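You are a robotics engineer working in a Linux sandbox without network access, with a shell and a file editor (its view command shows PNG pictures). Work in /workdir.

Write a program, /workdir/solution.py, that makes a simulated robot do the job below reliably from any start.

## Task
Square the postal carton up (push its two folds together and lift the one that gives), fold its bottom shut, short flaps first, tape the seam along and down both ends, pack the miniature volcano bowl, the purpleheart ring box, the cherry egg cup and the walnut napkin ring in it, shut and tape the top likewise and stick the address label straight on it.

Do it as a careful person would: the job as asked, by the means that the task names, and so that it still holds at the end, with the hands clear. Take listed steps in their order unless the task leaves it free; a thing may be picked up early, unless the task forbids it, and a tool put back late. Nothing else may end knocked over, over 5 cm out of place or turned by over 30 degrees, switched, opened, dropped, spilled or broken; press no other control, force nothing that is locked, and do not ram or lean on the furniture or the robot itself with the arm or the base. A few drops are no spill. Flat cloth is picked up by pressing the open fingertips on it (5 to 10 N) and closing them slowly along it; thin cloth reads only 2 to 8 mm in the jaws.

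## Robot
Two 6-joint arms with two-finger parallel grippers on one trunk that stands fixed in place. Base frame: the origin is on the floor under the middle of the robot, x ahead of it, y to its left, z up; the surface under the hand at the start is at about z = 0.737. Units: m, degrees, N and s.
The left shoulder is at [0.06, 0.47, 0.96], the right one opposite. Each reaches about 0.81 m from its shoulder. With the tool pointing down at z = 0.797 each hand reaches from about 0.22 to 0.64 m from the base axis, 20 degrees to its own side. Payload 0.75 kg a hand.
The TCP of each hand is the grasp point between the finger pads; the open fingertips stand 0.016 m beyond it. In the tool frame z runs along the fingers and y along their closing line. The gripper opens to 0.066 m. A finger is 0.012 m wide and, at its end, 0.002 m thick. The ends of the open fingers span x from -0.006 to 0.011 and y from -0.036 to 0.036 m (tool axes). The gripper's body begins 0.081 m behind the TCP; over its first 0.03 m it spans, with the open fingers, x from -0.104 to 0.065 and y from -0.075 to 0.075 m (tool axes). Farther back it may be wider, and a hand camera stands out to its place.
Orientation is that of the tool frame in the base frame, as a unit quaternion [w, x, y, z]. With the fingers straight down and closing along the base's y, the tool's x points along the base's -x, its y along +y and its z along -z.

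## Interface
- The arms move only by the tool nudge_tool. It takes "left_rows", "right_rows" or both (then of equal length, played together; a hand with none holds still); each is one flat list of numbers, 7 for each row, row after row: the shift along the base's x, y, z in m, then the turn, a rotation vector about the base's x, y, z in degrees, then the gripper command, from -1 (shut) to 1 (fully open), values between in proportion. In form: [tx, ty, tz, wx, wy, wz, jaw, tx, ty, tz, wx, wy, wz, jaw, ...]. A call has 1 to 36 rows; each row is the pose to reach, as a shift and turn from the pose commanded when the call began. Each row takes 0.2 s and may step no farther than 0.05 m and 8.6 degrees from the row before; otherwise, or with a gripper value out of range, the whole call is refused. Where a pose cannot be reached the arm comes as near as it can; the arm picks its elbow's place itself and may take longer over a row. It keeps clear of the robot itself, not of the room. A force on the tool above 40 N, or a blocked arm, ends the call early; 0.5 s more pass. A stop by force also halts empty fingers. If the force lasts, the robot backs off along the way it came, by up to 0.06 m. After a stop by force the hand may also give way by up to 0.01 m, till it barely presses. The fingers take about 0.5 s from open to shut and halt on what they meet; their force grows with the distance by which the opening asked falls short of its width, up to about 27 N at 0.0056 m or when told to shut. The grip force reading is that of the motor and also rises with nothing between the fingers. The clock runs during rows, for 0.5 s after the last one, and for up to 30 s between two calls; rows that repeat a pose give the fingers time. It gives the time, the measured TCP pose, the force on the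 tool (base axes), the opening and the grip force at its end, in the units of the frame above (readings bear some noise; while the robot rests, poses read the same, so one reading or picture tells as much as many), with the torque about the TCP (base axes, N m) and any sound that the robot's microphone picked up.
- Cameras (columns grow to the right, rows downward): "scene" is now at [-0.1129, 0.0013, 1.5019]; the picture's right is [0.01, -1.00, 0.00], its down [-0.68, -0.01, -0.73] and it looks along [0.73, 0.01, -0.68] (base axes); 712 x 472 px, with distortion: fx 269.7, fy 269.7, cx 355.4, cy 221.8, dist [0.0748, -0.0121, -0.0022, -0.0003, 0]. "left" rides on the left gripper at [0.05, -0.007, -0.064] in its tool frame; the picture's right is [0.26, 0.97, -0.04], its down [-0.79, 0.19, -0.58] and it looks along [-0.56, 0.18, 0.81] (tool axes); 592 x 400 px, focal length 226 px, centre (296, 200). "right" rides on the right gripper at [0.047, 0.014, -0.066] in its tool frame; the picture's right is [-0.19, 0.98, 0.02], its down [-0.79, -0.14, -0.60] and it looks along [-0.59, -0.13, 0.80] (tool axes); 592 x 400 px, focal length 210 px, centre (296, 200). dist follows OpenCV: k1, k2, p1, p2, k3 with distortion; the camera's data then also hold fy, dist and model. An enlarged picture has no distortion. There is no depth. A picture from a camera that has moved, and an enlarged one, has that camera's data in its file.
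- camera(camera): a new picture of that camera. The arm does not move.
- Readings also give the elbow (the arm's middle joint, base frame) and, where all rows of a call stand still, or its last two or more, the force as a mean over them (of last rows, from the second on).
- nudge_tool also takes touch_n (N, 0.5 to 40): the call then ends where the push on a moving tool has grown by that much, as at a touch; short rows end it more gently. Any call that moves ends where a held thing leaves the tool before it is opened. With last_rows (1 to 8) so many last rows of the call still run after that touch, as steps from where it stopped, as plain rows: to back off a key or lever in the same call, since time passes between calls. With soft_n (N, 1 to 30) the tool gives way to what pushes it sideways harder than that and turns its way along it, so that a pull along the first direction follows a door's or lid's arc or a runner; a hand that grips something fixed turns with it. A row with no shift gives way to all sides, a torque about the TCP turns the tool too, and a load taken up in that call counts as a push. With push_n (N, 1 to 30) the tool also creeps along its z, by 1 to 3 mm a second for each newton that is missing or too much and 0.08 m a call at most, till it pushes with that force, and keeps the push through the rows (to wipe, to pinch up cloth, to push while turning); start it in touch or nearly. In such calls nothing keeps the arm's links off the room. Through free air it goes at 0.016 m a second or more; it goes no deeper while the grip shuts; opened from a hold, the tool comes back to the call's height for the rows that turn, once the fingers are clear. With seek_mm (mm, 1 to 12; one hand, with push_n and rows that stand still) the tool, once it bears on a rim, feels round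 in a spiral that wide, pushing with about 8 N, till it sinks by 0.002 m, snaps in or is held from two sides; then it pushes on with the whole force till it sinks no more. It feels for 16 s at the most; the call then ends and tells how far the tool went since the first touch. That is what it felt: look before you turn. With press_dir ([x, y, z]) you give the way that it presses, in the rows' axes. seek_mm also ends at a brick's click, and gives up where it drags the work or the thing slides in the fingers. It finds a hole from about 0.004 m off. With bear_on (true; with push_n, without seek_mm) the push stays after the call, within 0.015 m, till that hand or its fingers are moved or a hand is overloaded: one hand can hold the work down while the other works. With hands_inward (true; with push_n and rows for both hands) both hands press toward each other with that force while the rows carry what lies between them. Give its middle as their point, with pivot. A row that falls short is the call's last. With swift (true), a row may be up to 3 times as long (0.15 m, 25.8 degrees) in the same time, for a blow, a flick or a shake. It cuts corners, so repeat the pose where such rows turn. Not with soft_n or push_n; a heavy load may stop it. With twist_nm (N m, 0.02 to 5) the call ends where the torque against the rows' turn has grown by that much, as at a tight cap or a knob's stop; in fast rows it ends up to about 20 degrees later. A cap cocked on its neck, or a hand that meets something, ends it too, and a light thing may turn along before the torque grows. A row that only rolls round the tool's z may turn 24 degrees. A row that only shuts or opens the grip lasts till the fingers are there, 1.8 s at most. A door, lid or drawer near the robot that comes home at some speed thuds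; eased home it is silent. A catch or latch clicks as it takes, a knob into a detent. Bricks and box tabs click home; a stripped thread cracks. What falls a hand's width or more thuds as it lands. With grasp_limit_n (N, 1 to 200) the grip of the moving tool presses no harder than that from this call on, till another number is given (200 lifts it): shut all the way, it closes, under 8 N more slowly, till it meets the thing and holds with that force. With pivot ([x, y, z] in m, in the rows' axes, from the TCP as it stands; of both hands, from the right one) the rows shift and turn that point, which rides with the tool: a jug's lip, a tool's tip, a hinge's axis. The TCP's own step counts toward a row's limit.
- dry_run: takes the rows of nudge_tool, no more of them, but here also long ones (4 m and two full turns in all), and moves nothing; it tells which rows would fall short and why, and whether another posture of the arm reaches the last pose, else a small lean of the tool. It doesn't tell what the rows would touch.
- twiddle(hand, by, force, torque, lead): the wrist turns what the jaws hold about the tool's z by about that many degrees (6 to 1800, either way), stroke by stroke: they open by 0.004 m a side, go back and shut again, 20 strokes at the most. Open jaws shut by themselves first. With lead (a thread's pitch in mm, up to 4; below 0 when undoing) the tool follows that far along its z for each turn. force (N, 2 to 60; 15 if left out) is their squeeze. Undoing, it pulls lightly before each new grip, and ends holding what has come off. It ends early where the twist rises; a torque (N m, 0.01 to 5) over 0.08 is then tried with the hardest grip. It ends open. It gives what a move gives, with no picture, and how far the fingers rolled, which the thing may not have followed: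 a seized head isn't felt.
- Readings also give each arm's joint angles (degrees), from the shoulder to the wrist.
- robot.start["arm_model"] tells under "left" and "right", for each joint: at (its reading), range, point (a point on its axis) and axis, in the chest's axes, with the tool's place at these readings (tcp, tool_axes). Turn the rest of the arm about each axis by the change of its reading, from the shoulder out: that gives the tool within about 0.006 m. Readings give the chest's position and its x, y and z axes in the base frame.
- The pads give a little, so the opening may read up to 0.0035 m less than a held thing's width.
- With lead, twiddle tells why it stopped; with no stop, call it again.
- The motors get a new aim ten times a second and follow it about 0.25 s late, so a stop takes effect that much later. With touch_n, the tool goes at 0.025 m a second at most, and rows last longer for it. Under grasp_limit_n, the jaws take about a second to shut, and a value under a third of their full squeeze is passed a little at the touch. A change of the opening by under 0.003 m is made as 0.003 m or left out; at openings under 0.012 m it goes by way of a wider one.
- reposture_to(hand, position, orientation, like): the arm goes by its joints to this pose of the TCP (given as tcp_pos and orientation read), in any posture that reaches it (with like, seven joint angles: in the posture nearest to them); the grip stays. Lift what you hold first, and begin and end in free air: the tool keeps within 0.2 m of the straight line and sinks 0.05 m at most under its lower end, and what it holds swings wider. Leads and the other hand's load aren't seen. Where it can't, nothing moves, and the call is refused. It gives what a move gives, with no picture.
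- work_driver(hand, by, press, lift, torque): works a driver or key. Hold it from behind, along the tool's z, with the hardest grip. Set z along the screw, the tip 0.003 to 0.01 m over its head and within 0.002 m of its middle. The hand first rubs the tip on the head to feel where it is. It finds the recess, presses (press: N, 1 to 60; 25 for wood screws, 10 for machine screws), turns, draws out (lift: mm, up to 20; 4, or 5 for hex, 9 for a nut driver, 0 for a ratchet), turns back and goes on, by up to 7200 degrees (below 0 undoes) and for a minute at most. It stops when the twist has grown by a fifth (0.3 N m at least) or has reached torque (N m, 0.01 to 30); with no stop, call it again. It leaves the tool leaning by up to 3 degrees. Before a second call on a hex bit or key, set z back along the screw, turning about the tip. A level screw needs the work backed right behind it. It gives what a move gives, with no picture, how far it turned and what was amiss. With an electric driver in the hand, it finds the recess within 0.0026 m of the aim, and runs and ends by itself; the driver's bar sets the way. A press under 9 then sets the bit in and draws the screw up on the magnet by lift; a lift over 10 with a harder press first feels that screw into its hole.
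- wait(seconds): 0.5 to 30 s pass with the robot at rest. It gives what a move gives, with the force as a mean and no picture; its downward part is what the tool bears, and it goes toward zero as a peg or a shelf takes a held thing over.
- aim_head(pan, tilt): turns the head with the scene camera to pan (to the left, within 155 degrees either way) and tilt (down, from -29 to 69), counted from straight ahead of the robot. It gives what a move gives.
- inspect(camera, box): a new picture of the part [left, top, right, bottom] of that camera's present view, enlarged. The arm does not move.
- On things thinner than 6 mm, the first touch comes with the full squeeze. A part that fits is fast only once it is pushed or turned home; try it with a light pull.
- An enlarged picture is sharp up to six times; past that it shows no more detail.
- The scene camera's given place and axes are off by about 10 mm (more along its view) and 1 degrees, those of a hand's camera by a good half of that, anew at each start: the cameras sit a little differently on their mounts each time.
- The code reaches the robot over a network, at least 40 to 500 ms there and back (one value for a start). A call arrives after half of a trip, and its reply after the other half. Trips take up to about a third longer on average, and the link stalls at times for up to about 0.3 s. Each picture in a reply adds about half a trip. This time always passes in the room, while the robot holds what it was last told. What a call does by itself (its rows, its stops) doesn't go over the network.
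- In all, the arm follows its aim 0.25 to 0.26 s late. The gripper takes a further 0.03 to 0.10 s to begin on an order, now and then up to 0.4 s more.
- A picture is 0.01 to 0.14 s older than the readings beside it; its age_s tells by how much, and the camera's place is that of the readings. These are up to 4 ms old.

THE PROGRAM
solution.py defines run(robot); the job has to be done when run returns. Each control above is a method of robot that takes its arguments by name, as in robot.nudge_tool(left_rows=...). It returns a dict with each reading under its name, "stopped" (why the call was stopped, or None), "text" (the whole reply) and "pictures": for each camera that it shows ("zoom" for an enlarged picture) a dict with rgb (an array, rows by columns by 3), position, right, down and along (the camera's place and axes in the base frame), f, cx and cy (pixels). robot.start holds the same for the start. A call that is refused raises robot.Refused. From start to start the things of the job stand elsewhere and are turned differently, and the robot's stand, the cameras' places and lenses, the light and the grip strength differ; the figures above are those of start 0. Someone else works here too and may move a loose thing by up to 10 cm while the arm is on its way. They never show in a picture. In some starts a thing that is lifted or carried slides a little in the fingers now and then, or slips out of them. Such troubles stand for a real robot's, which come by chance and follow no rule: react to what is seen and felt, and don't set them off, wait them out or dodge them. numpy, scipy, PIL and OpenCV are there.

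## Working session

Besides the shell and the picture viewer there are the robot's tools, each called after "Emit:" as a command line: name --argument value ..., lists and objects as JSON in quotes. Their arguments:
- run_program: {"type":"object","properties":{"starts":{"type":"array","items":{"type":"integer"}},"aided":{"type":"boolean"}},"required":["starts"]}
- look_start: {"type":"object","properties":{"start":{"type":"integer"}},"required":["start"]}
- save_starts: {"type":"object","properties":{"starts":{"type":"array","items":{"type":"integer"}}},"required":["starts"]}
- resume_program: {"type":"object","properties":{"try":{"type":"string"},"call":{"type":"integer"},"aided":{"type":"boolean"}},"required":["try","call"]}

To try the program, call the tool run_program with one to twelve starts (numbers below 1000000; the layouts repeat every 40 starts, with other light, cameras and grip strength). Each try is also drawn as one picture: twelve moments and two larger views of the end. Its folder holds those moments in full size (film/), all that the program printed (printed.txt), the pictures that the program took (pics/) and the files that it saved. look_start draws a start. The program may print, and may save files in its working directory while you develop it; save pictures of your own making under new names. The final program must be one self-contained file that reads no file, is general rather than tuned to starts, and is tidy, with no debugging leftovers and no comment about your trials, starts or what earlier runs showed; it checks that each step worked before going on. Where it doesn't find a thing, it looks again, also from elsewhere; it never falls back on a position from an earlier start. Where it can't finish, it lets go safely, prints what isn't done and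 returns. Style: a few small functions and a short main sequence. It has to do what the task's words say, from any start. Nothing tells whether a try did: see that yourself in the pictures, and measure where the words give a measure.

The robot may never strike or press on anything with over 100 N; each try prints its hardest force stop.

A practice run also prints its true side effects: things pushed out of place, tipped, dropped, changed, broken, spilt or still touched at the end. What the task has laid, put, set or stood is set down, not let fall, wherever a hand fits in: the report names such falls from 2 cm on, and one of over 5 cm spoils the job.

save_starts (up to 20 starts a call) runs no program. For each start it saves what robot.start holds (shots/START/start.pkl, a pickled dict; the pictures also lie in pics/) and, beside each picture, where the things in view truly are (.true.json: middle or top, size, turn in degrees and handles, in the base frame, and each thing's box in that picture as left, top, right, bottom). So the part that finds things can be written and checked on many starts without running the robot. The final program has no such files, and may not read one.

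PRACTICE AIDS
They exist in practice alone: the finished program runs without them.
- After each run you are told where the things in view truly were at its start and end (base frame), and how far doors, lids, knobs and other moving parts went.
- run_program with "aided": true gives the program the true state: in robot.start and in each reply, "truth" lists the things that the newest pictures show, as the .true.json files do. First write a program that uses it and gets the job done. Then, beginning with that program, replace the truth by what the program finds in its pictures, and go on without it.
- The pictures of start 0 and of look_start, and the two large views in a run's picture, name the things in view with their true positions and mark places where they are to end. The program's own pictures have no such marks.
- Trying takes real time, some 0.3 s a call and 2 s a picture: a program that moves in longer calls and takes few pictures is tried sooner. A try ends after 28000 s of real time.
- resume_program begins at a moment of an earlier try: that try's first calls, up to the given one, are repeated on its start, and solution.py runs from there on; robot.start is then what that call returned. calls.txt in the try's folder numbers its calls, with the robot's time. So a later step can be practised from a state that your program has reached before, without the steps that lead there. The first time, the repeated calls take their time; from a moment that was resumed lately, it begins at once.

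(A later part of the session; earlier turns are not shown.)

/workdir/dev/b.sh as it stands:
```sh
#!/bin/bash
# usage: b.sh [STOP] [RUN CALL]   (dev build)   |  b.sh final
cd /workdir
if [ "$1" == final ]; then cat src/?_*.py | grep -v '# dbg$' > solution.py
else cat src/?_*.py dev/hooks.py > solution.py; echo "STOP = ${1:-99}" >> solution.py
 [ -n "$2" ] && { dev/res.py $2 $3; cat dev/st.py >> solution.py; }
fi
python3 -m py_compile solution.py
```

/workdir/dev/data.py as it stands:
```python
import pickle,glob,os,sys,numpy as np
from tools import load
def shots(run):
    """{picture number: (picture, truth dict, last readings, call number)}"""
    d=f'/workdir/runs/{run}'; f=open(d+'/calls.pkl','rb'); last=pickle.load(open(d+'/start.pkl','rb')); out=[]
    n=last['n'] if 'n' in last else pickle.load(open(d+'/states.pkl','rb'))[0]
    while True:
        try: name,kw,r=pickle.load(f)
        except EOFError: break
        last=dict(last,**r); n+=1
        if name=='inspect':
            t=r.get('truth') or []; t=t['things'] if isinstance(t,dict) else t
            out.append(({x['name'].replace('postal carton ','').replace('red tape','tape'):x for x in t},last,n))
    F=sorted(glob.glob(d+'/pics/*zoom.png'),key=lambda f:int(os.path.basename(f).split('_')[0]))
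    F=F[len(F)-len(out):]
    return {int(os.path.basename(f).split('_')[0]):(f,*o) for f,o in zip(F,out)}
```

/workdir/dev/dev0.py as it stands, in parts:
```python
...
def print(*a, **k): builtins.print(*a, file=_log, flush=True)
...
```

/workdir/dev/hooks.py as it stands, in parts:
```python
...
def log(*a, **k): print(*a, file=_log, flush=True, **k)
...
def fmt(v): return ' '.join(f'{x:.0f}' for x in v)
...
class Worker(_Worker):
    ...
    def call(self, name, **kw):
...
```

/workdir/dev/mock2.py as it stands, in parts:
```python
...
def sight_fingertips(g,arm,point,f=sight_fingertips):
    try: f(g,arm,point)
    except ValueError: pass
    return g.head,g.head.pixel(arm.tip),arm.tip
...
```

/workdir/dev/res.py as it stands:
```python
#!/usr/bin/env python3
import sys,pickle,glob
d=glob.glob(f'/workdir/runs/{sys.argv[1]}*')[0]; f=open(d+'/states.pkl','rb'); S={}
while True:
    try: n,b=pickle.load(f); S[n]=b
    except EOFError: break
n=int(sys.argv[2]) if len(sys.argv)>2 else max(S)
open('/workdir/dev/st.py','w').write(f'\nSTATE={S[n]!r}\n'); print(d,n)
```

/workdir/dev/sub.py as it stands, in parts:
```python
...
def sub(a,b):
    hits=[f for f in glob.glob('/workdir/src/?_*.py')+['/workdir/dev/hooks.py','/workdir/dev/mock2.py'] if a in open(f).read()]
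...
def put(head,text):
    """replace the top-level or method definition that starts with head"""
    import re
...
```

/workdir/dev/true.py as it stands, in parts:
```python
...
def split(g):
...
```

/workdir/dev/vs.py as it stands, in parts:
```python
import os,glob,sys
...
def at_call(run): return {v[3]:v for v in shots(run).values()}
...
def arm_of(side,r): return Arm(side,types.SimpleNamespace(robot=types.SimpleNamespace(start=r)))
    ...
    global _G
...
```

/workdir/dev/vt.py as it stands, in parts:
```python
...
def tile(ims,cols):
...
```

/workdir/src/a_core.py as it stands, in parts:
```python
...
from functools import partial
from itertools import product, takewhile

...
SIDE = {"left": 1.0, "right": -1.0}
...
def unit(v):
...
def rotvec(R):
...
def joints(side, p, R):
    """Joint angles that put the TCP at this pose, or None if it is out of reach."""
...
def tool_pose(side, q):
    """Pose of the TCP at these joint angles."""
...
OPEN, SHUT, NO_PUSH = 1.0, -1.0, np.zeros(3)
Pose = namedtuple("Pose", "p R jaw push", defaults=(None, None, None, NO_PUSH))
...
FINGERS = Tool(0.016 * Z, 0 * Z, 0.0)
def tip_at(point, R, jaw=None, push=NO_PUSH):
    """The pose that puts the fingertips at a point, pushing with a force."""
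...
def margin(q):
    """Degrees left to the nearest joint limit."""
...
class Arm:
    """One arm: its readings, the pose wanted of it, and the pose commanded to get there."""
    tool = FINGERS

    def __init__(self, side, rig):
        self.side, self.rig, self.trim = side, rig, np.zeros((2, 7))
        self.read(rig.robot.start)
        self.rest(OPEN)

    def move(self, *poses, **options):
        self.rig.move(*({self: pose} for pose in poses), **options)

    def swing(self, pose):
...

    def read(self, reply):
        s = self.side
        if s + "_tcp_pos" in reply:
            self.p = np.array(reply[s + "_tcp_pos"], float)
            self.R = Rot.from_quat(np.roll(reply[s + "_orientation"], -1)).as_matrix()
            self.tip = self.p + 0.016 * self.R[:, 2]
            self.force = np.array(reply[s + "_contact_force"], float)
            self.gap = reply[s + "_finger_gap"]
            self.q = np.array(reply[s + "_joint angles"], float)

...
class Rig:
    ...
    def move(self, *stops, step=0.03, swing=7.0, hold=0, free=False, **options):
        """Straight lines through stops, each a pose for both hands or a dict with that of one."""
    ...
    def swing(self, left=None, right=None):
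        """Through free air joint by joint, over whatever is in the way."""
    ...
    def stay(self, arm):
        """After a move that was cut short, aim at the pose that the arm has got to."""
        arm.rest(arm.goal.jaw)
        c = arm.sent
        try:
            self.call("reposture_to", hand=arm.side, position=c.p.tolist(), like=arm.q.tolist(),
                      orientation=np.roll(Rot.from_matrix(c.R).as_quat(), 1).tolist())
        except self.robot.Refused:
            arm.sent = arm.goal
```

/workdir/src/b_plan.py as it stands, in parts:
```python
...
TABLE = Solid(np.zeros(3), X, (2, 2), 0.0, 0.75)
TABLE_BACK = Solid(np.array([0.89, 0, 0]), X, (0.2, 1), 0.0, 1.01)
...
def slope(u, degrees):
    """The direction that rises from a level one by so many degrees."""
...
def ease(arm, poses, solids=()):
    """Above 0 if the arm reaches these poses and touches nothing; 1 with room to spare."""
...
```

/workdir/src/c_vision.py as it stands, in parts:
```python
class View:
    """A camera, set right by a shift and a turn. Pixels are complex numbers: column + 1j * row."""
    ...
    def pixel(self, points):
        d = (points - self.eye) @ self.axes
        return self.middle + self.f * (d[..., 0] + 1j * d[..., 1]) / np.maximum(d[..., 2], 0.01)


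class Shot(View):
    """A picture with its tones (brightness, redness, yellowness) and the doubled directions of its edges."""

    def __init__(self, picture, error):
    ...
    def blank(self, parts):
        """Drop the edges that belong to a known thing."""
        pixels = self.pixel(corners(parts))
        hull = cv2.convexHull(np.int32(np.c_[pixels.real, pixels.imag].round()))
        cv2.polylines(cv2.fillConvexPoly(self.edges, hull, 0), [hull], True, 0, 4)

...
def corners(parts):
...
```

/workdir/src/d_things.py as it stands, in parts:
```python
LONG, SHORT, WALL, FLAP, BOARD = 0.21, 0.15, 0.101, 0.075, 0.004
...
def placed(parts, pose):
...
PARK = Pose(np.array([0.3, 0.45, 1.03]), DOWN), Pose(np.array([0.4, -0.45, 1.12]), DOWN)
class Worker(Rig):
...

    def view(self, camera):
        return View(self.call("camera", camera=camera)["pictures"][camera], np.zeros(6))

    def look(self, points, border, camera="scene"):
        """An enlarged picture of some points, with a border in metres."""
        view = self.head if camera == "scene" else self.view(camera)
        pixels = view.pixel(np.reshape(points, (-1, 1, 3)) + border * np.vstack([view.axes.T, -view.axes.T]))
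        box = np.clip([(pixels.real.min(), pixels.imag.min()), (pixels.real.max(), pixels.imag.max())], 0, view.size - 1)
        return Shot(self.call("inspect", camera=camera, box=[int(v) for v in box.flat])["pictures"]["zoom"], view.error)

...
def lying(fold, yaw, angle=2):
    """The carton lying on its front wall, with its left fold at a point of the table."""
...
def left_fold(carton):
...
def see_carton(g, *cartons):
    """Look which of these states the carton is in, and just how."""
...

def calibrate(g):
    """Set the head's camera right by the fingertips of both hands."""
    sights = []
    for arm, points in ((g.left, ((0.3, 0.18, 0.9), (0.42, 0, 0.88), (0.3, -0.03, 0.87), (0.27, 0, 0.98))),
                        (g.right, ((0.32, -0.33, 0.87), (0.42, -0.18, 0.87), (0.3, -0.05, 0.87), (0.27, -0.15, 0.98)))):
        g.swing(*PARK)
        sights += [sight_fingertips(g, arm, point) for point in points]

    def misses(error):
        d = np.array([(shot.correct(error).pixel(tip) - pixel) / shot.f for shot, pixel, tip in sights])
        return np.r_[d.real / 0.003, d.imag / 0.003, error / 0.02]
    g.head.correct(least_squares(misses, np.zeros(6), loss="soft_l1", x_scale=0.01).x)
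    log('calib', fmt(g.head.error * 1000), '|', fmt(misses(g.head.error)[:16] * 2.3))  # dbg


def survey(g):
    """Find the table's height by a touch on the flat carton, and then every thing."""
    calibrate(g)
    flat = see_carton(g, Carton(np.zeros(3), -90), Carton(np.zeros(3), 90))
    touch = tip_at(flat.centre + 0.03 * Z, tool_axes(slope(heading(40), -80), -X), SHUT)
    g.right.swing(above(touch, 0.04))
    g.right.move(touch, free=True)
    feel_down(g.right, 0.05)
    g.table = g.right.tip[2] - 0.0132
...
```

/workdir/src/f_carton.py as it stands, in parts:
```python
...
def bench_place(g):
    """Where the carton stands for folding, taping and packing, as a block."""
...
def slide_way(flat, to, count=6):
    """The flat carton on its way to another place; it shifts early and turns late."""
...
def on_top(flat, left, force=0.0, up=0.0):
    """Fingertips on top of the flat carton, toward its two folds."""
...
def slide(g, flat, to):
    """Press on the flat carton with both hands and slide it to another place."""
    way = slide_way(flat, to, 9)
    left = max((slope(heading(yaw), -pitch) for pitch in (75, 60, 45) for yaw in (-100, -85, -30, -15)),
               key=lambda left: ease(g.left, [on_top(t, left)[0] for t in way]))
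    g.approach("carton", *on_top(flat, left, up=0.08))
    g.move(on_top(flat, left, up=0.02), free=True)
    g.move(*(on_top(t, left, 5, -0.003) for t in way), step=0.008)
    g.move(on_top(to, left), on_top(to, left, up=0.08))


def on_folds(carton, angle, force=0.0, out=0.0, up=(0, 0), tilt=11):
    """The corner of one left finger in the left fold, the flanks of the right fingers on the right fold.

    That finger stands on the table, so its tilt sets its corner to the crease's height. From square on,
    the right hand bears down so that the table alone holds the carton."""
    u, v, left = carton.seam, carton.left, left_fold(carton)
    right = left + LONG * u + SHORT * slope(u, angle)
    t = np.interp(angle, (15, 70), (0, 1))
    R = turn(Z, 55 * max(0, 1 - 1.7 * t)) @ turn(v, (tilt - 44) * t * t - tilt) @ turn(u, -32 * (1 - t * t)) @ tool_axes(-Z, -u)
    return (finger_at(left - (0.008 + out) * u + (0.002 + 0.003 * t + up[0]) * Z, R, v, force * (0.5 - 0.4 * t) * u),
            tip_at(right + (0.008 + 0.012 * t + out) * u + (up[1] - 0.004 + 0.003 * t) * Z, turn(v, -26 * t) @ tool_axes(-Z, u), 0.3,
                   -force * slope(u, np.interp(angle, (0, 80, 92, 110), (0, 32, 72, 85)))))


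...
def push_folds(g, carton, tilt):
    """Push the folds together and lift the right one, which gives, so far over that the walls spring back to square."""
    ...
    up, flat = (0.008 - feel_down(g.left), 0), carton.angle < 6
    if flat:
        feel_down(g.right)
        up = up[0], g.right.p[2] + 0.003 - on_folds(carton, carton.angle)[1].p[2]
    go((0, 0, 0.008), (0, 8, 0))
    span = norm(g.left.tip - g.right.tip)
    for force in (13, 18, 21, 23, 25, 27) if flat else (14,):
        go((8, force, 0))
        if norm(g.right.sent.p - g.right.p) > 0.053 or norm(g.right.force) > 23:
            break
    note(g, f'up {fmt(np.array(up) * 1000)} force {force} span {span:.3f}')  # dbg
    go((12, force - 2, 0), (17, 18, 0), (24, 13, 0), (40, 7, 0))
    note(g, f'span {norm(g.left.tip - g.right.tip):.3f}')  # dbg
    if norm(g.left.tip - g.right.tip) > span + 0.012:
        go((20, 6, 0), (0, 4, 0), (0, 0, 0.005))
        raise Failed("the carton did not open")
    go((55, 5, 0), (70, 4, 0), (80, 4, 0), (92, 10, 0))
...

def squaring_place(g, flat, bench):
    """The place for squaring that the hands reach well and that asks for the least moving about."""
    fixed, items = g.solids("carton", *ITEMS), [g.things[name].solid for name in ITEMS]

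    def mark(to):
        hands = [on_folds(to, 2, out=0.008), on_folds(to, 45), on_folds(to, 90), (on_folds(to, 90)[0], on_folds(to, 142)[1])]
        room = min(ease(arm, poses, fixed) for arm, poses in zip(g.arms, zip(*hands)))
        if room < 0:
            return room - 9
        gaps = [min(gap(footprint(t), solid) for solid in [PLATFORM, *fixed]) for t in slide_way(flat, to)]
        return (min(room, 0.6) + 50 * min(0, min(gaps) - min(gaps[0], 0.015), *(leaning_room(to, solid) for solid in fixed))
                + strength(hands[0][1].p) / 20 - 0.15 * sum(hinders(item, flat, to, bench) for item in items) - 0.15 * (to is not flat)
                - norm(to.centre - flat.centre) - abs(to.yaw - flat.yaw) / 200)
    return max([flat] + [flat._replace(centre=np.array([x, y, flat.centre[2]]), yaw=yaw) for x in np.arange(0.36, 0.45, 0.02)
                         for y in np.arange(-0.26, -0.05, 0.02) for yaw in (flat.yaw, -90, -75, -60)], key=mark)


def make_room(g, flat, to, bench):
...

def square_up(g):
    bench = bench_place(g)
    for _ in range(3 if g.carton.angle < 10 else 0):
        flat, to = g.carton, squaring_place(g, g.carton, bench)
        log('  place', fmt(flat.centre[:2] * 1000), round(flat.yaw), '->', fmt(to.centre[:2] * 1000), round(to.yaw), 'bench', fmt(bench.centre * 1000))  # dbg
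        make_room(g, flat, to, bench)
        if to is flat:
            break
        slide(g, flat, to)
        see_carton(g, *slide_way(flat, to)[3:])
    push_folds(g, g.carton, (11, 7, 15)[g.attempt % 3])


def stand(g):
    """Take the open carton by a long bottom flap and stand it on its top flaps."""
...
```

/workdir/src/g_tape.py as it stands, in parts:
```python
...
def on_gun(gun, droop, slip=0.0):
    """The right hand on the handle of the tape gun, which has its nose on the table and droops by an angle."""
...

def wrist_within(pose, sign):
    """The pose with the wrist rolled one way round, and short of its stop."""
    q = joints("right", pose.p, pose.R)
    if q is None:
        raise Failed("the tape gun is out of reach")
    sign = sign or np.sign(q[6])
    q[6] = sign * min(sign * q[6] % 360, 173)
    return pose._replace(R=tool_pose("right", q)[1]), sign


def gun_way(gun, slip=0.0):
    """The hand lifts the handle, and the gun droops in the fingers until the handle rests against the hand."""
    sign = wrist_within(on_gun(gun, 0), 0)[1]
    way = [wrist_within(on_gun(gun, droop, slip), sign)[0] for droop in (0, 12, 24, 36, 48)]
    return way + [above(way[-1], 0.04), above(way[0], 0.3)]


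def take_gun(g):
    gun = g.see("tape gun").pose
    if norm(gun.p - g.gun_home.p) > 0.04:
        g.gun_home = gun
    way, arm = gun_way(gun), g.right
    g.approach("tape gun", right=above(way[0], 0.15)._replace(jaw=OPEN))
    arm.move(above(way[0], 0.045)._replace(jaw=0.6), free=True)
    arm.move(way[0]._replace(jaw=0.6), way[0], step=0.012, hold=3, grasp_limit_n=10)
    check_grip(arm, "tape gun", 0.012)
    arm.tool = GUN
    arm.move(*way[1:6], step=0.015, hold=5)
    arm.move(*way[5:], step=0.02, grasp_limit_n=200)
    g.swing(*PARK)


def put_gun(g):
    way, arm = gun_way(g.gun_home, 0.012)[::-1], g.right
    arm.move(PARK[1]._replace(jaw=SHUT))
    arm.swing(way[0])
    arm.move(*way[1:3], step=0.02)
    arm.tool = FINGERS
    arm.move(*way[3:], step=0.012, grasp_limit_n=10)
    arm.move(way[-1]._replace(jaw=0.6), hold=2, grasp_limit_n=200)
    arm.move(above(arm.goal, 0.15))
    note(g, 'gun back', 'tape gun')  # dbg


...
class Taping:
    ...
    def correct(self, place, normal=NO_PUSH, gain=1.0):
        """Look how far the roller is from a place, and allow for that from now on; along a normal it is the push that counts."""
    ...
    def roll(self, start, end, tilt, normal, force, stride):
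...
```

```bash
cd /workdir/dev && cat sub.py && grep -n "joints(\|tool_pose(" ../src/*.py hooks.py mock2.py | cut -c1-190; wc -l mock2.py; cat mock2.py
```

```text
import glob
def sub(a,b):
    hits=[f for f in glob.glob('/workdir/src/?_*.py')+['/workdir/dev/hooks.py','/workdir/dev/mock2.py'] if a in open(f).read()]
    assert len(hits)==1 and open(hits[0]).read().count(a)==1,(hits,a[:80])
    s=open(hits[0]).read(); open(hits[0],'w').write(s.replace(a,b))
def put(head,text):
    """replace the top-level or method definition that starts with head"""
    import re
    hits=[f for f in glob.glob('/workdir/src/?_*.py') if '\n'+head in open(f).read()]; assert len(hits)==1,(hits,head)
    s=open(hits[0]).read(); i=s.index('\n'+head)+1; ind=len(head)-len(head.lstrip())
    m=re.search(r'\n+(?= {0,%d}[^ \n])'%ind,s[i:]); j=i+m.start() if m else len(s.rstrip('\n'))
    open(hits[0],'w').write(s[:i]+text.strip('\n')+s[j:] if text else s[:i].rstrip('\n')+s[j:])
../src/a_core.py:47:def joints(side, p, R):
../src/a_core.py:63:def tool_pose(side, q):
../src/a_core.py:135:        q = joints(self.side, pose.p, pose.R)
../src/a_core.py:138:        moved = [tool_pose(self.side, q + 0.01 * e) for e in np.eye(7)]
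../src/a_core.py:144:        return Pose(*tool_pose(self.side, np.clip(q + (self.trim * self.shares()).sum(0), LOW + 0.3, HIGH - 0.3)), pose.jaw)
../src/a_core.py:151:        self.goal, self.way, self.last = Pose(self.p, self.R, jaw), np.zeros(7), joints(self.side, self.p, self.R)
../src/a_core.py:157:        wanted, got = (joints(self.side, a.p, a.R) for a in (self.goal, self))
../src/b_plan.py:55:        q = joints(arm.side, pose.p, pose.R)
../src/b_plan.py:98:    q, jaw, solids = joints(arm.side, pose.p, pose.R), arm.goal.jaw if pose.jaw is None else pose.jaw, [TABLE, *solids]
../src/b_plan.py:103:        poses = [Pose(*tool_pose(arm.side, angles)) for angles in np.linspace(a, b, 9)]
../src/b_plan.py:105:        return [Pose(*tool_pose(arm.side, angles), jaw) for angles in np.linspace(a, b, count + 1)[1:]]
../src/e_items.py:76:        return easy - abs(joints("right", pose.p, pose.R)[6]) / 1000 if easy > 0 else easy
../src/e_items.py:94:    place = max(places, key=lambda pose: min(margin(joints("right", pose.p, pose.R)) / 500,
../src/e_items.py:96:    log('  in', name, round(1000 * clearance(place, walls)), round(margin(joints("right", place.p, place.R))))  # dbg
../src/g_tape.py:16:    q = joints("right", pose.p, pose.R)
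../src/g_tape.py:21:    return pose._replace(R=tool_pose("right", q)[1]), sign
hooks.py:43:                q2 = joints(a.side, P.p, P.R); worst = min(worst, margin(q2)); q = q if q2 is None else q2; sing = min(sing, abs(q[5]))
mock2.py:23:                q2=joints(a.side,x.p,x.R)
47 mock2.py
import sys,os,pickle,json,glob,numpy as np
sys.path.insert(0,'/workdir/dev'); from layouts import things
s=sys.argv[1]; os.makedirs(f'/tmp/m{s}',exist_ok=True); os.chdir(f'/tmp/m{s}')
exec(compile(''.join(open(f).read() for f in sorted(glob.glob('/workdir/src/?_*.py'))+['/workdir/dev/hooks.py']),'/workdir/solution.py','exec'))
T={_name(k):v for k,v in things(s).items()}
for f in glob.glob(f'/workdir/runs/*_start{s}/truth.pkl'):
    for t in pickle.load(open(f,'rb')).values(): T.setdefault(_name(t['name']),t)
miss=[k for k in('postal carton','tape gun','label','screw rack',*ITEMS) if k not in T]
if miss: print(s,'missing',miss); sys.exit()
class Refused(Exception): pass
class Mock:
    Refused=Refused
    def __init__(m):
        m.start=pickle.load(open(f'/workdir/shots/{s}/start.pkl','rb')); m.r=dict(m.start,text='',stopped=None); m.r['pictures']=dict(m.r['pictures'],zoom=dict(m.r['pictures']['scene'],rgb=np.zeros((20,30,3),np.uint8)))
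    def nudge_tool(m,**k):
        L=sys._getframe(3).f_locals; g=_G; W=[f.name for f in traceback.extract_stack()]
        f=sys._getframe(); skip=[]
        while f: skip+=[f.f_locals['name']] if f.f_code.co_name in('pick','put') else []; f=f.f_back
        if 'swing' not in W: skip+=['carton']+['tape gun']*('tape' in W)+['label feeder']*('take_label' in W)
        for a,P in L['rows'].items():
            q=a.q; worst=(9,''); S={n:[t.solid] if n in (*ITEMS,'carton') else [bounds([p],t.place[2]) for p in t.parts] for n,t in g.things.items() if n not in skip}; S['back']=[TABLE_BACK]
            for x,_ in P[:L['count']]:
                q2=joints(a.side,x.p,x.R)
                if q2 is not None and abs(q2-q).max()>45: log('  !! jump',a.side,fmt(q),'->',fmt(q2),where())
                q=q if q2 is None else q2
                worst=min(worst,(clearance(x,[])-1e-6,'platform'),*((clearance(x,v),n) for n,v in S.items()))
            if worst[0]<.004: log('  !! near',a.side,worst[1],round(worst[0]*1000),where())
            m.r.update({a.side+'_tcp_pos':x.p,a.side+'_orientation':np.roll(Rot.from_matrix(x.R).as_quat(),1),a.side+'_joint angles':q,a.side+'_finger_gap':max(.04,(x.jaw+1)*.033),a.side+'_contact_force':V(0,0,20*(balls(x)[0][:,2].min()<g.table+.002))})
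        return dict(m.r)
    def __getattr__(m,n): return lambda **k: dict(m.r)
def see(g,name,guesses=None):
    g.table=T['postal carton']['foot_top_z'][0]; G=guesses or [g.things[name]]
    t=G[-2] if len(G)==5 else G[-1] if len(G)==3 else G[0]
    if name not in g.things:
        r=T[{'carton':'postal carton','label feeder':'label'}.get(name,name)]; c=V(*r['centre']); yaw=r.get('yaw',0)+90*(name=='label feeder')
        if name=='carton': c=c+.075*heading(yaw)
        if name=='screw rack': yaw+=90
        t=t._replace(place=(*c[:2],yaw,*t.place[3:]),table=g.table)
    g.things[name]=t; return t
Worker.see=see; Worker.look_closely=lambda g,name,G:(1,G[0]); NOTES=False
def sight_fingertips(g,arm,point,f=sight_fingertips):
    try: f(g,arm,point)
    except ValueError: pass
    return g.head,g.head.pixel(arm.tip),arm.tip
fit=lambda shot,model,guess,*a,**k:(1,np.array(guess,float)); covered=lambda *a:True; seen=lambda *a:0
if len(sys.argv)>2: STOP=int(sys.argv[2])
run(Mock()); os.system(f"echo '#' {s}; grep -E '!!|FAILED|Error|ABORT|line |  (shift|place|in|label yaw|stand) ' log.txt | cut -c1-150 | uniq | head -40")
```

```bash
cd /workdir/dev && cat > e1.py <<'E'
from sub import *
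sub('''    """One arm: its readings, the pose wanted of it, and the pose commanded to get there."""
    tool = FINGERS
''','''    """One arm: where its hand is, the pose wanted of it, and the pose commanded to get there."""
    tool, error = FINGERS, np.zeros(10)
''')
put('    def read(self, reply','''
    def pose(self, q):
        """The true pose at these joint readings. The arm's error is an offset for each joint and a shift of its shoulder."""
        p, R = tool_pose(self.side, q + self.error[:7])
        return Pose(p + self.error[7:], R)

    def angles(self, pose):
        q = joints(self.side, pose.p - self.error[7:], pose.R)
        return None if q is None else q - self.error[:7]

    def read(self, reply):
        s = self.side
        if s + "_tcp_pos" in reply:
            p, self.q, self.force = (np.array(reply[s + key], float) for key in ("_tcp_pos", "_joint angles", "_contact_force"))
            self.told, self.gap = Pose(p, Rot.from_quat(np.roll(reply[s + "_orientation"], -1)).as_matrix()), reply[s + "_finger_gap"]
            true, (p, R) = self.pose(self.q), tool_pose(s, self.q)
            self.p, self.R = self.told.p + true.p - p, true.R @ R.T @ self.told.R
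            self.tip = self.p + 0.016 * self.R[:, 2]
''')
sub('''        q = joints(self.side, pose.p, pose.R)
        if q is None:
            return pose
        moved = [tool_pose(self.side, q + 0.01 * e) for e in np.eye(7)]
        tip, mass, load = (np.degrees([p - pose.p + (R - pose.R) @ point for p, R in moved]) / 0.01
''','''        q = self.angles(pose)
        if q is None:
            return pose
        nudged = [self.pose(q + 0.01 * e) for e in np.eye(7)]
        tip, mass, load = (np.degrees([n.p - pose.p + (n.R - pose.R) @ point for n in nudged]) / 0.01
''')
sub("np.zeros(7), joints(self.side, self.p, self.R)","np.zeros(7), self.angles(self)")
sub("wanted, got = (joints(self.side, a.p, a.R) for a in (self.goal, self))","wanted, got = self.angles(self.goal), self.angles(self)")
sub("            arm.sent = arm.goal","            arm.sent = arm.told._replace(jaw=c.jaw)")
sub("        q = joints(arm.side, pose.p, pose.R)\n","        q = arm.angles(pose)\n")
sub("q, jaw, solids = joints(arm.side, pose.p, pose.R),","q, jaw, solids = arm.angles(pose),")
sub("poses = [Pose(*tool_pose(arm.side, angles)) for","poses = [arm.pose(angles) for")
sub("return [Pose(*tool_pose(arm.side, angles), jaw) for","return [arm.pose(angles)._replace(jaw=jaw) for")
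sub('abs(joints("right", pose.p, pose.R)[6])','abs(g.right.angles(pose)[6])')
sub('margin(joints("right", pose.p, pose.R)) / 500','margin(g.right.angles(pose)) / 500')
sub('margin(joints("right", place.p, place.R))','margin(g.right.angles(place))')
sub('def wrist_within(pose, sign)','def wrist_within(arm, pose, sign)')
sub('''    q = joints("right", pose.p, pose.R)
''','''    q = arm.angles(pose)
''')
sub('pose._replace(R=tool_pose("right", q)[1])','pose._replace(R=arm.pose(q).R)')
sub('def gun_way(gun, slip','def gun_way(arm, gun, slip')
sub('wrist_within(on_gun(gun, 0), 0)','wrist_within(arm, on_gun(gun, 0), 0)')
sub('wrist_within(on_gun(gun, droop','wrist_within(arm, on_gun(gun, droop')
sub('gun_way(gun), g.right','gun_way(g.right, gun), g.right')
sub('gun_way(g.gun_home,','gun_way(g.right, g.gun_home,')
sub('norm(g.right.sent.p - g.right.p)','norm(g.right.sent.p - g.right.told.p)')
sub('q2 = joints(a.side, P.p, P.R)','q2 = a.angles(P)')
sub('q2=joints(a.side,x.p,x.R)','q2=a.angles(x)')
put('    def view(self, camera','''
    def view(self, camera):
        view = View(self.call("camera", camera=camera)["pictures"][camera], np.zeros(6))
        if camera in SIDE:
            arm = getattr(self, camera)
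            R = arm.R @ arm.told.R.T
            view.correct(np.r_[arm.p + R @ (view.eye - arm.told.p) - view.eye, np.radians(rotvec(R))])
        return view
''')
put('def sight_fingertips(','''
def showing_poses(g, arm, point, random):
    """Poses of all kinds in which the head sees both open fingertips at a point."""
    for R in Rot.from_quat(random.normal(size=(3000, 4))).as_matrix():
        pose, (across, _, along) = tip_at(point, R, OPEN), np.abs(unit(g.head.eye - point) @ R)
        if across > 0.45 and along < 0.7 and ease(arm, [pose], [TABLE._replace(top=0.86), TABLE_BACK]) > 0.8 and abs(arm.angles(pose)[4]) < 110:
            yield pose


def fingertips(arm, before, shot):
    """The pixels of the open fingertips that have come into a picture, each with its place on the hand."""
    change = shot.tone - before.tone
    dark = np.median(shot.tone[change[..., 0] < np.percentile(change[..., 0], 3)], 0)
    finger = np.sign(norm(change, axis=-1) - np.maximum(0.25, norm(shot.tone - dark, axis=-1))) * (norm(before.tone - dark, axis=-1) > 0.35)
    wedges, matches = [(WEDGE + arm.gap / 2 * Y) * (1, s, 1) for s in (1, -1)], []
    for wedge in wedges:
        shape = cv2.fillConvexPoly(np.zeros_like(finger), shot.hull(arm.p + wedge @ arm.R.T), 1)
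        shape = 2 * shape - cv2.dilate(shape, np.ones((19, 19)))
        matches.append(cv2.matchTemplate(np.pad(finger, 120), shape, cv2.TM_CCORR) / (np.abs(shape).sum() + 1))
    for wedge, own, other in zip(wedges, matches, matches[::-1]):
        (x, y), tip = cv2.minMaxLoc(own + cv2.dilate(other, np.ones((31, 31))))[3], wedge[:4].mean(0)
        log(f'{own[y, x]:.2f}', end=' ') if own[y, x] < 0.8 else 0  # dbg
        if own[y, x] > 0.8:
            yield shot.pixel(arm.p + arm.R @ tip) + complex(x - 120, y - 120), tip
''')
put('def calibrate(','''
def calibrate(g):
    """Set the head's camera and both arms right by the sight of the fingertips."""
    sights, random = [], np.random.default_rng(0)
    for arm, points in zip(g.arms, SHOWN):
        g.swing(*PARK)
        for point, before in [(point, g.look(point, 0.075)) for point in points]:
            for pose in islice(showing_poses(g, arm, point, random), 3):
                arm.swing(pose)
                shot = g.look(point, 0.075)
                sights += [(arm, arm.q, before, *found) for found in fingertips(arm, before, shot)]

    def misses(errors):
        eye, g.left.error, g.right.error = np.split(errors * USUAL_ERRORS, (6, 16))
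        d = np.array([(view.correct(eye).pixel(*placed([tip], arm.pose(q))) - pixel) / view.f for arm, q, view, pixel, tip in sights])
        return np.r_[1000 * d.real, 1000 * d.imag, errors]
    errors = least_squares(misses, least_squares(misses, np.zeros(26), loss="soft_l1").x, loss="cauchy", f_scale=2).x
    r = np.abs(misses(errors)[:-26])  # dbg
    eye, g.left.error, g.right.error = np.split(errors * USUAL_ERRORS, (6, 16))
    g.head.correct(eye)
    log('\\ncalib', len(sights), f'{np.median(r):.2f} {np.percentile(r, 90):.1f} |', fmt(eye * 1000), *('| ' + fmt(a.error * np.r_[7 * [10], 3 * [1000]]) for a in g.arms))  # dbg
''')
sub('''def showing_poses(''','''WEDGE = np.array([(3.1 + s * x, y, z) for x, z, ys in ((5.5, 16.3, (0.3, 2.3)), (12, -9.7, (1.3, 10.3))) for y in ys for s in (1, -1)]) / 1000
SHOWN = np.array([[(0.3, 0.2, 0.9), (0.46, 0.22, 0.95), (0.44, -0.06, 0.9), (0.29, -0.08, 0.89), (0.3, 0.05, 0.97)],
                  [(0.3, -0.36, 0.9), (0.46, -0.3, 0.9), (0.44, -0.08, 0.9), (0.3, 0.05, 0.89), (0.3, -0.15, 0.97)]])
USUAL_ERRORS = np.r_[3 * [0.008], 3 * [0.015], 2 * [0.7, 0.6, 0, 0.7, 2.5, 2, 2.5, 0.004, 0.004, 0.003]]


def showing_poses(''')
sub("from itertools import product, takewhile","from itertools import islice, product, takewhile")
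sub('''        pixels = self.pixel(corners(parts))
        hull = cv2.convexHull(np.int32(np.c_[pixels.real, pixels.imag].round()))
''','''        hull = self.hull(corners(parts))
''')
sub('''/ np.maximum(d[..., 2], 0.01)
''','''/ np.maximum(d[..., 2], 0.01)

    def hull(self, points):
        pixels = self.pixel(points)
        return cv2.convexHull(np.int32(np.c_[pixels.real, pixels.imag].round()))
''')
s=open('mock2.py').read(); i=s.index('def sight_fingertips'); j=s.index('fit=lambda'); open('mock2.py','w').write(s[:i]+'calibrate=lambda g:0\n'+s[j:])
sub("(up[1] - 0.004 + 0.003 * t)","(up[1] - 0.004 - 0.003 * t)")
E
python3 e1.py && cd .. && dev/b.sh 2 && OMP_NUM_THREADS=1 python3 dev/mock2.py 0 2; grep -v "^<" runs/079_start3/log.txt | cut -c1-170 | head -50
```

```text
# 0
  place 462 -188 -94 -> 380 -180 -94 bench 400 -125 737
  shift napkin ring left 294 -45 737 -> 300 200 737 0 -29 -29 -27 -27 -25 ease 100 100 -1.00
  shift ring box left 351 88 737 -> 340 260 737 0 -21 -20 -19 -19 -17 ease 76 100 -1.00
  shift volcano bowl left 357 158 737 -> 400 180 737 60 -41 -40 -28 -6 -5 ease 100 100 -1.00
  place 380 -180 -94 -> 380 -180 -94 bench 400 -125 737
  stand ease 0.86
calib 10 -8 -7 -14 -3 19 | -3 0 -0 1 -2 27 1 -1 -1 0 2 3 -6 4 -7 -1
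  search carton 0.00 0.00
  39 carton 0.60 455 -252 -73 3 -0 -0 0 -0 | e 9 -2 yaw -74 tilt 0 a 2 
  53 carton 0.60 453 -251 -73 3 -0 -0 0 -0 | e 7 -1 yaw -74 tilt 0 a 2 
  search tape gun 0.00 0.00
  55 tape gun 0.85 397 -529 12 | e 13 -3 yaw 11
  search label feeder 0.00 0.00
  57 label feeder 0.90 576 14 1 | e 6 0 yaw -90
  search screw rack 0.00 0.00
  59 screw rack 0.57 460 206 -7
  search egg cup 0.00 0.00
  search napkin ring 0.00 0.00
  63 napkin ring 0.84 389 -15 -1 | e 5 -2 yaw -74
  search ring box 0.00 0.00
  65 ring box 0.75 487 21 -18 | e 6 -1 yaw -69
  search volcano bowl 0.00 0.00
  67 volcano bowl 0.65 330 134 -67 | e 4 -3 yaw 116
table e 1.7
== 0 square_up #0 call 67 t 65 cpu 17
  place 453 -251 -73 -> 380 -220 -90 bench 400 -125 744
  shift napkin ring left 389 -15 744 -> 500 100 744 -60 -106 -89 -46 -25 -21 ease 69 99 -1.00
  71 napkin ring 0.83 389 -15 -3 | e 5 -2 yaw -74
  74 grip: 380 -6 758 yaw -66 tilt 1 z -2 31 tip 387 -15 10 | l -2 -0 -0 F -0 1 1 g 45
  81 put: 500 117 759 yaw -126 tilt 2 z -2 32 tip 501 101 11 | l 1 2 0 F 2 -2 1 g 45
  shift ring box left 487 21 744 -> 300 220 744 40 -207 -207 -123 -106 -93 ease 100 80 -0.87
  88 ring box 0.72 486 21 -26 | e 5 -1 yaw -69
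  91 grip: 422 65 762 yaw -74 tilt 0 z -2 38 tip 485 24 8 | l -1 3 -5 F -4 6 2 g 0
  92 FAILED the ring box is not in the hand @968: 425 -178 744 yaw -74 tilt 0 a 2  | l -1 3 -5 F -4 6 2 g 0
  98 carton 0.61 454 -251 -73 3 -0 -0 0 -0 | e 8 -1 yaw -74 tilt 0 a 2 
== 0 square_up #1 call 98 t 130 cpu 21
  place 454 -251 -73 -> 380 -220 -90 bench 400 -125 744
  shift ring box left 486 21 744 -> 300 220 744 60 -205 -203 -121 -106 -92 ease 86 92 -0.87
  search ring box 0.07 0.75
  104 ring box 0.77 427 64 -25 | e 5 -1 yaw -74
  105 FAILED the ring box was moved @968: 425 -178 744 yaw -74 tilt 0 a 2 
  111 carton 0.61 453 -251 -73 3 -0 0 0 -0 | e 7 -1 yaw -74 tilt 0 a 2 
== 0 square_up #2 call 111 t 147 cpu 24
  place 453 -251 -73 -> 360 -240 -90 bench 400 -125 744
  113 carton 0.51 453 -251 -73 3 -0 -0 0 -0 | e 7 -1 yaw -74 tilt 0 a 2 
  118 carton 0.60 378 -249 -85 3 0 -0 0 -0 | e 7 -2 yaw -85 tilt 0 a 2 
  place 378 -249 -85 -> 360 -240 -90 bench 400 -125 744
  120 carton 0.51 378 -248 -85 3 0 -0 0 -0 | e 7 -1 yaw -85 tilt 0 a 2 
  125 carton 0.60 369 -245 -87 3 -0 -0 0 -0 | e 8 -2 yaw -88 tilt 0 a 2 
  place 369 -245 -87 -> 360 -240 -90 bench 400 -125 744
  127 carton 0.52 369 -245 -87 3 -0 -0 0 -0 | e 8 -2 yaw -88 tilt 0 a 2 
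  132 carton 0.60 365 -245 -88 3 -0 -0 0 -0 | e 8 -2 yaw -89 tilt 0 a 2 
  134 carton 0.54 365 -245 -88 3 -0 -0 0 -0 | e 8 -2 yaw -89 tilt 0 a 2 
  153 up -2 -2 force 27 span 0.351: 355 -158 744 yaw -88 tilt 0 a 8  | l 3 0 5 F -5 23 6 g 66 | r 0 8 0 F 3 -23 -1 g 43
  155 span 0.350: 353 -162 752 yaw -86 tilt 4 a 30  | l -4 -2 4 F -9 9 6 g 65 | r 0 2 -0 F -0 -6 -2 g 43
  157 square: 358 -165 747 yaw -85 tilt 2 a 91  | l 6 2 4 F -0 4 3 g 65 | r -1 1 -5 F -3 -6 6 g 43
```

```bash
cd /workdir/dev && cat > e2.py <<'E'
from sub import *
put('def square_up(','''
def square_up(g):
    bench = bench_place(g)
    for bother in (0.15, 0.3, 0.5) if g.carton.angle < 55 else ():
        flat = lying(left_fold(g.carton), g.carton.yaw)
        to = squaring_place(g, flat, bench, bother + g.carton.angle / 100)
        log('  place', fmt(flat.centre[:2] * 1000), round(flat.yaw), '->', fmt(to.centre[:2] * 1000), round(to.yaw), 'bench', fmt(bench.centre * 1000))  # dbg
        make_room(g, flat, to, bench)
        if to is flat:
            break
        slide(g, flat, to)
        see_carton(g, *(lying(left_fold(on), on.yaw, g.carton.angle) for on in slide_way(flat, to)[3:]))
    push_folds(g, g.carton, (11, 7, 15)[g.attempt % 3])
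''')
sub("def squaring_place(g, flat, bench):","def squaring_place(g, flat, bench, bother):")
sub("- 0.15 * (to is not flat)","- bother * (to is not flat)")
sub('''    way = slide_way(flat, to, 9)
''','''    way, height = slide_way(flat, to._replace(centre=to.centre + 0.012 * unit(to.centre - flat.centre)), 9), SHORT * slope(X, g.carton.angle)[2]
''')
sub('''*on_top(flat, left, up=0.08))
    g.move(on_top(flat, left, up=0.02), free=True)''','''*on_top(flat, left, up=height + 0.075))
    g.move(on_top(flat, left, up=height + 0.015), free=True)''')
sub("on_top(to, left, up=0.08))","on_top(to, left, up=height + 0.075))")
E
python3 e2.py && cd .. && dev/b.sh && OMP_NUM_THREADS=1 python3 dev/mock2.py 0 2 | head -3
```

```text
# 0
  place 462 -188 -94 -> 380 -180 -94 bench 400 -125 737
  shift napkin ring left 294 -45 737 -> 300 200 737 0 -29 -29 -27 -27 -25 ease 100 100 -1.00
```

Emit:
run_program --starts '[3,9,14]' --aided true

```text
start 3: the program ran to its end; ended at 148 s after 89 calls; force stops 0; side effects: none; picture: runs/081_start3/film.png
truly, at the start (base frame, m): postal carton middle [0.425, -0.178, 0.744], turned -74.0 degrees; miniature volcano bowl middle [0.326, 0.137, 0.753], turned 116.0 degrees; postal carton inside top [0.382, -0.191, 0.821], turned -74.0 degrees; purpleheart ring box middle [0.481, 0.022, 0.762], turned -69.0 degrees; cherry egg cup middle [0.405, 0.125, 0.762], turned -72.0 degrees; walnut napkin ring middle [0.384, -0.013, 0.758], turned -74.0 degrees; address label middle [0.57, 0.014, 0.817], turned -90.0 degrees; postal carton back wall middle [0.467, -0.322, 0.753], turned to 178.0 degrees (shut 90.0, open 0.0); postal carton back bottom flap middle [0.382, -0.347, 0.753], turned to 0.0 degrees (shut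 90.0, open 0.0); postal carton front bottom flap middle [0.339, -0.203, 0.744], turned to 0.0 degrees (shut 90.0, open 0.0); postal carton left wall middle [0.416, -0.149, 0.75], turned to 2.0 degrees (shut 90.0, open 0.0); postal carton left bottom flap middle [0.335, -0.173, 0.75], turned to 0.0 degrees (shut 90.0, open 0.0); jaw screw middle [0.365, 0.219, 0.776], turned 173.0 degrees; postal carton back top flap middle [0.552, -0.297, 0.753], turned to 0.0 degrees (shut 90.0, open 0.0); jaw screw middle [0.41, 0.213, 0.776], turned 173.0 degrees; postal carton front top flap middle [0.51, -0.153, 0.744], turned to 0.0 degrees (shut 90.0, open 0.0)
truly, at the end (base frame, m): postal carton middle [0.425, -0.178, 0.744], turned -74.0 degrees; miniature volcano bowl middle [0.326, 0.137, 0.753], turned 116.0 degrees; postal carton inside top [0.382, -0.191, 0.821], turned -74.0 degrees; purpleheart ring box middle [0.481, 0.022, 0.762], turned -69.0 degrees; cherry egg cup middle [0.405, 0.125, 0.762], turned -72.0 degrees; walnut napkin ring middle [0.384, -0.013, 0.758], turned -74.0 degrees; address label middle [0.57, 0.014, 0.817], turned -90.0 degrees; postal carton left bottom flap middle [0.335, -0.173, 0.75], turned to 0.0 degrees (shut 90.0, open 0.0); postal carton front bottom flap middle [0.339, -0.203, 0.744], turned to 0.0 degrees (shut 90.0, open 0.0); postal carton left wall middle [0.416, -0.149, 0.75], turned to 2.0 degrees (shut 90.0, open 0.0); dovetail jaw middle [0.352, 0.503, 0.756], turned 111.0 degrees; dovetail jaw middle [0.357, 0.405, 0.756], turned 26.0 degrees; postal carton left top flap middle [0.498, -0.125, 0.75], turned to 0.0 degrees (shut 90.0, open 0.0); postal carton back bottom flap middle [0.382, -0.347, 0.753], turned to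 0.0 degrees (shut 90.0, open 0.0); postal carton front top flap middle [0.51, -0.153, 0.744], turned to 0.0 degrees (shut 90.0, open 0.0); postal carton back wall middle [0.467, -0.322, 0.753], turned to 178.0 degrees (shut 90.0, open 0.0)
truly, parts that move: postal carton back wall turns from 90 (shut) to 0 (open) degrees: 178 at the start, 178 to 178 on the way, 178 at the end; postal carton back bottom flap turns from 90 (shut) to 0 (open) degrees: 0 at the start, 0 to 0 on the way, 0 at the end; postal carton front bottom flap turns from 90 (shut) to 0 (open) degrees: 0 at the start, 0 to 0 on the way, 0 at the end; postal carton left wall turns from 90 (shut) to 0 (open) degrees: 2 at the start, 2 to 2 on the way, 2 at the end; postal carton left bottom flap turns from 90 (shut) to 0 (open) degrees: 0 at the start, 0 to 0 on the way, 0 at the end; postal carton back top flap turns from 90 (shut) to 0 (open) degrees: 0 at the start, 0 to 0 on the way, 0 at the end; postal carton front top flap turns from 90 (shut) to 0 (open) degrees: 0 at the start, 0 to 0 on the way, 0 at the end; postal carton left top flap turns from 90 (shut) to 0 (open) degrees: 0 at the start, 0 to 0 on the way, 0 at the end
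  return _methods._mean(a, axis=axis, dtype=dtype,
  ret = ret.dtype.type(ret / rcount)

start 9: the program ran to its end; ended at 155 s after 89 calls; force stops 0; side effects: none; picture: runs/081_start9/film.png
truly, at the start (base frame, m): postal carton middle [0.43, -0.087, 0.744], turned -97.0 degrees; miniature volcano bowl middle [0.298, 0.219, 0.753], turned 89.0 degrees; postal carton inside top [0.386, -0.082, 0.821], turned -97.0 degrees; purpleheart ring box middle [0.454, 0.182, 0.765], turned -179.0 degrees; cherry egg cup middle [0.286, 0.027, 0.762], turned -4.0 degrees; walnut napkin ring middle [0.372, 0.061, 0.758], turned 10.0 degrees; address label middle [0.554, 0.099, 0.818], turned -90.0 degrees; jaw screw middle [0.381, 0.335, 0.777], turned 165.0 degrees; jaw screw middle [0.426, 0.323, 0.777], turned 165.0 degrees; jaw screw middle [0.47, 0.311, 0.777], turned 165.0 degrees; red hex key middle [0.566, 0.284, 0.8], turned -106.0 degrees; jaw screw middle [0.514, 0.299, 0.777], turned 165.0 degrees; screw rack middle [0.47, 0.311, 0.761], turned -105.0 degrees; label feeder middle [0.58, 0.099, 0.78], turned -90.0 degrees; postal carton left bottom flap middle [0.349, -0.047, 0.751], turned to 0.0 degrees (shut 90.0, open 0.0); postal carton front bottom flap middle [0.342, -0.076, 0.744], turned to 0.0 degrees (shut 90.0, open 0.0)
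truly, at the end (base frame, m): postal carton middle [0.43, -0.087, 0.744], turned -97.0 degrees; miniature volcano bowl middle [0.298, 0.219, 0.753], turned 89.0 degrees; postal carton inside top [0.386, -0.082, 0.821], turned -97.0 degrees; purpleheart ring box middle [0.454, 0.182, 0.765], turned -179.0 degrees; cherry egg cup middle [0.286, 0.027, 0.762], turned -4.0 degrees; walnut napkin ring middle [0.372, 0.061, 0.758], turned 10.0 degrees; address label middle [0.554, 0.099, 0.818], turned -90.0 degrees; postal carton back bottom flap middle [0.323, -0.225, 0.753], turned to 0.0 degrees (shut 90.0, open 0.0); postal carton front bottom flap middle [0.342, -0.076, 0.744], turned to 0.0 degrees (shut 90.0, open 0.0); postal carton left bottom flap middle [0.349, -0.047, 0.751], turned to 0.0 degrees (shut 90.0, open 0.0); postal carton back wall middle [0.411, -0.236, 0.753], turned to 178.0 degrees (shut 90.0, open 0.0); dovetail jaw middle [0.299, 0.532, 0.756], turned 57.0 degrees; jaw screw middle [0.381, 0.335, 0.777], turned 165.0 degrees; postal carton left wall middle [0.434, -0.058, 0.751], turned to 2.0 degrees (shut 90.0, open 0.0); jaw screw middle [0.426, 0.323, 0.777], turned 165.0 degrees; postal carton back top flap middle [0.499, -0.247, 0.753], turned to 0.0 degrees (shut 90.0, open 0.0)
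truly, parts that move: postal carton left bottom flap turns from 90 (shut) to 0 (open) degrees: 0 at the start, 0 to 0 on the way, 0 at the end; postal carton front bottom flap turns from 90 (shut) to 0 (open) degrees: 0 at the start, 0 to 0 on the way, 0 at the end; postal carton left wall turns from 90 (shut) to 0 (open) degrees: 2 at the start, 2 to 2 on the way, 2 at the end; postal carton left top flap turns from 90 (shut) to 0 (open) degrees: 0 at the start, 0 to 0 on the way, 0 at the end; postal carton front top flap turns from 90 (shut) to 0 (open) degrees: 0 at the start, 0 to 0 on the way, 0 at the end; postal carton back wall turns from 90 (shut) to 0 (open) degrees: 178 at the start, 178 to 178 on the way, 178 at the end; postal carton back top flap turns from 90 (shut) to 0 (open) degrees: 0 at the start, 0 to 0 on the way, 0 at the end; postal carton back bottom flap turns from 90 (shut) to 0 (open) degrees: 0 at the start, 0 to 0 on the way, 0 at the end
  return _methods._mean(a, axis=axis, dtype=dtype,
  ret = ret.dtype.type(ret / rcount)

start 14: the program ran to its end; ended at 176 s after 89 calls; force stops 0; side effects: none; picture: runs/081_start14/film.png
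truly, at the start (base frame, m): postal carton middle [0.423, -0.08, 0.736], turned -85.0 degrees; miniature volcano bowl middle [0.333, 0.197, 0.744], turned -9.0 degrees; postal carton inside top [0.378, -0.083, 0.813], turned -85.0 degrees; purpleheart ring box middle [0.289, 0.101, 0.754], turned 87.0 degrees; cherry egg cup middle [0.36, 0.09, 0.755], turned -6.0 degrees; walnut napkin ring middle [0.437, 0.192, 0.75], turned -70.0 degrees; address label middle [0.605, 0.156, 0.809], turned -87.0 degrees; red hex key middle [0.534, 0.286, 0.791], turned -107.0 degrees; jaw screw middle [0.394, 0.329, 0.768], turned 163.0 degrees; jaw screw middle [0.438, 0.315, 0.768], turned 163.0 degrees; jaw screw middle [0.35, 0.343, 0.768], turned 163.0 degrees; jaw screw middle [0.482, 0.302, 0.768], turned 163.0 degrees; screw rack middle [0.438, 0.315, 0.753], turned -107.0 degrees; postal carton left bottom flap middle [0.336, -0.057, 0.742], turned to 0.0 degrees (shut 90.0, open 0.0); postal carton front bottom flap middle [0.334, -0.087, 0.736], turned to 0.0 degrees (shut 90.0, open 0.0); postal carton left wall middle [0.42, -0.05, 0.742], turned to 2.0 degrees (shut 90.0, open 0.0)
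truly, at the end (base frame, m): postal carton middle [0.423, -0.08, 0.736], turned -85.0 degrees; miniature volcano bowl middle [0.333, 0.197, 0.744], turned -9.0 degrees; postal carton inside top [0.378, -0.083, 0.813], turned -85.0 degrees; purpleheart ring box middle [0.289, 0.101, 0.754], turned 87.0 degrees; cherry egg cup middle [0.36, 0.09, 0.755], turned -6.0 degrees; walnut napkin ring middle [0.437, 0.192, 0.75], turned -70.0 degrees; address label middle [0.605, 0.156, 0.809], turned -87.0 degrees; postal carton back bottom flap middle [0.347, -0.236, 0.745], turned to 0.0 degrees (shut 90.0, open 0.0); postal carton front bottom flap middle [0.334, -0.087, 0.736], turned to 0.0 degrees (shut 90.0, open 0.0); postal carton left bottom flap middle [0.336, -0.057, 0.742], turned to 0.0 degrees (shut 90.0, open 0.0); jaw screw middle [0.35, 0.343, 0.768], turned 163.0 degrees; postal carton back wall middle [0.436, -0.229, 0.745], turned to 178.0 degrees (shut 90.0, open 0.0); postal carton left wall middle [0.42, -0.05, 0.742], turned to 2.0 degrees (shut 90.0, open 0.0); dovetail jaw middle [0.36, 0.461, 0.748], turned -6.0 degrees; jaw screw middle [0.394, 0.329, 0.768], turned 163.0 degrees; jaw screw middle [0.438, 0.315, 0.768], turned 163.0 degrees
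truly, parts that move: postal carton left bottom flap turns from 90 (shut) to 0 (open) degrees: 0 at the start, 0 to 0 on the way, 0 at the end; postal carton front bottom flap turns from 90 (shut) to 0 (open) degrees: 0 at the start, 0 to 0 on the way, 0 at the end; postal carton left wall turns from 90 (shut) to 0 (open) degrees: 2 at the start, 2 to 2 on the way, 2 at the end; postal carton left top flap turns from 90 (shut) to 0 (open) degrees: 0 at the start, 0 to 0 on the way, 0 at the end; postal carton front top flap turns from 90 (shut) to 0 (open) degrees: 0 at the start, 0 to 0 on the way, 0 at the end; postal carton back wall turns from 90 (shut) to 0 (open) degrees: 178 at the start, 178 to 178 on the way, 178 at the end; postal carton back top flap turns from 90 (shut) to 0 (open) degrees: 0 at the start, 0 to 0 on the way, 0 at the end; postal carton back bottom flap turns from 90 (shut) to 0 (open) degrees: 0 at the start, 0 to 0 on the way, 0 at the end
  return _methods._mean(a, axis=axis, dtype=dtype,
  ret = ret.dtype.type(ret / rcount)
```

```bash
cd /workdir && cut -c1-300 runs/081_start3/log.txt; cd dev; cat > t.py <<'E'
from vs import *
S=at_call('081_start3'); k=sorted(S); print(k[:12])
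before,shot=(Shot(load(S[n][0]),np.zeros(6)) for n in(k[1],k[6])); print(before.tone.dtype,before.tone.shape,shot.tone.shape)
print(list(fingertips(arm_of('left',S[k[6]][2]),before,shot))); tile([before.rgb,shot.rgb],2)
E
python3 t.py
```

```text
0.71 0.53 0.68 0.75 0.63 0.68 0.75 0.57 0.70 0.59 0.26 0.64 0.61 0.47 0.30 0.57 0.19 0.74 0.57 0.62 0.59 0.73 0.42 0.67 0.49 0.74 0.61 0.51 0.57 0.74 0.60 0.51 0.46 0.41 0.59 0.47 0.72 0.57 0.75 0.53 0.60 0.68 0.63 0.55 0.69 0.55 0.50 0.65 0.71 0.54 0.53 0.47 0.43 0.69 0.69 0.54 0.56 0.58 0.52 0.51 
    slices_having_nans = np.isnan(arr[-1, ...])
                                  ~~~^^^^^^^^^
IndexError: index -1 is out of bounds for axis 0 with size 0

[4, 5, 6, 7, 8, 10, 12, 15, 18, 20, 22, 25]
float32 (475, 712, 3) (475, 712, 3)
[]
```

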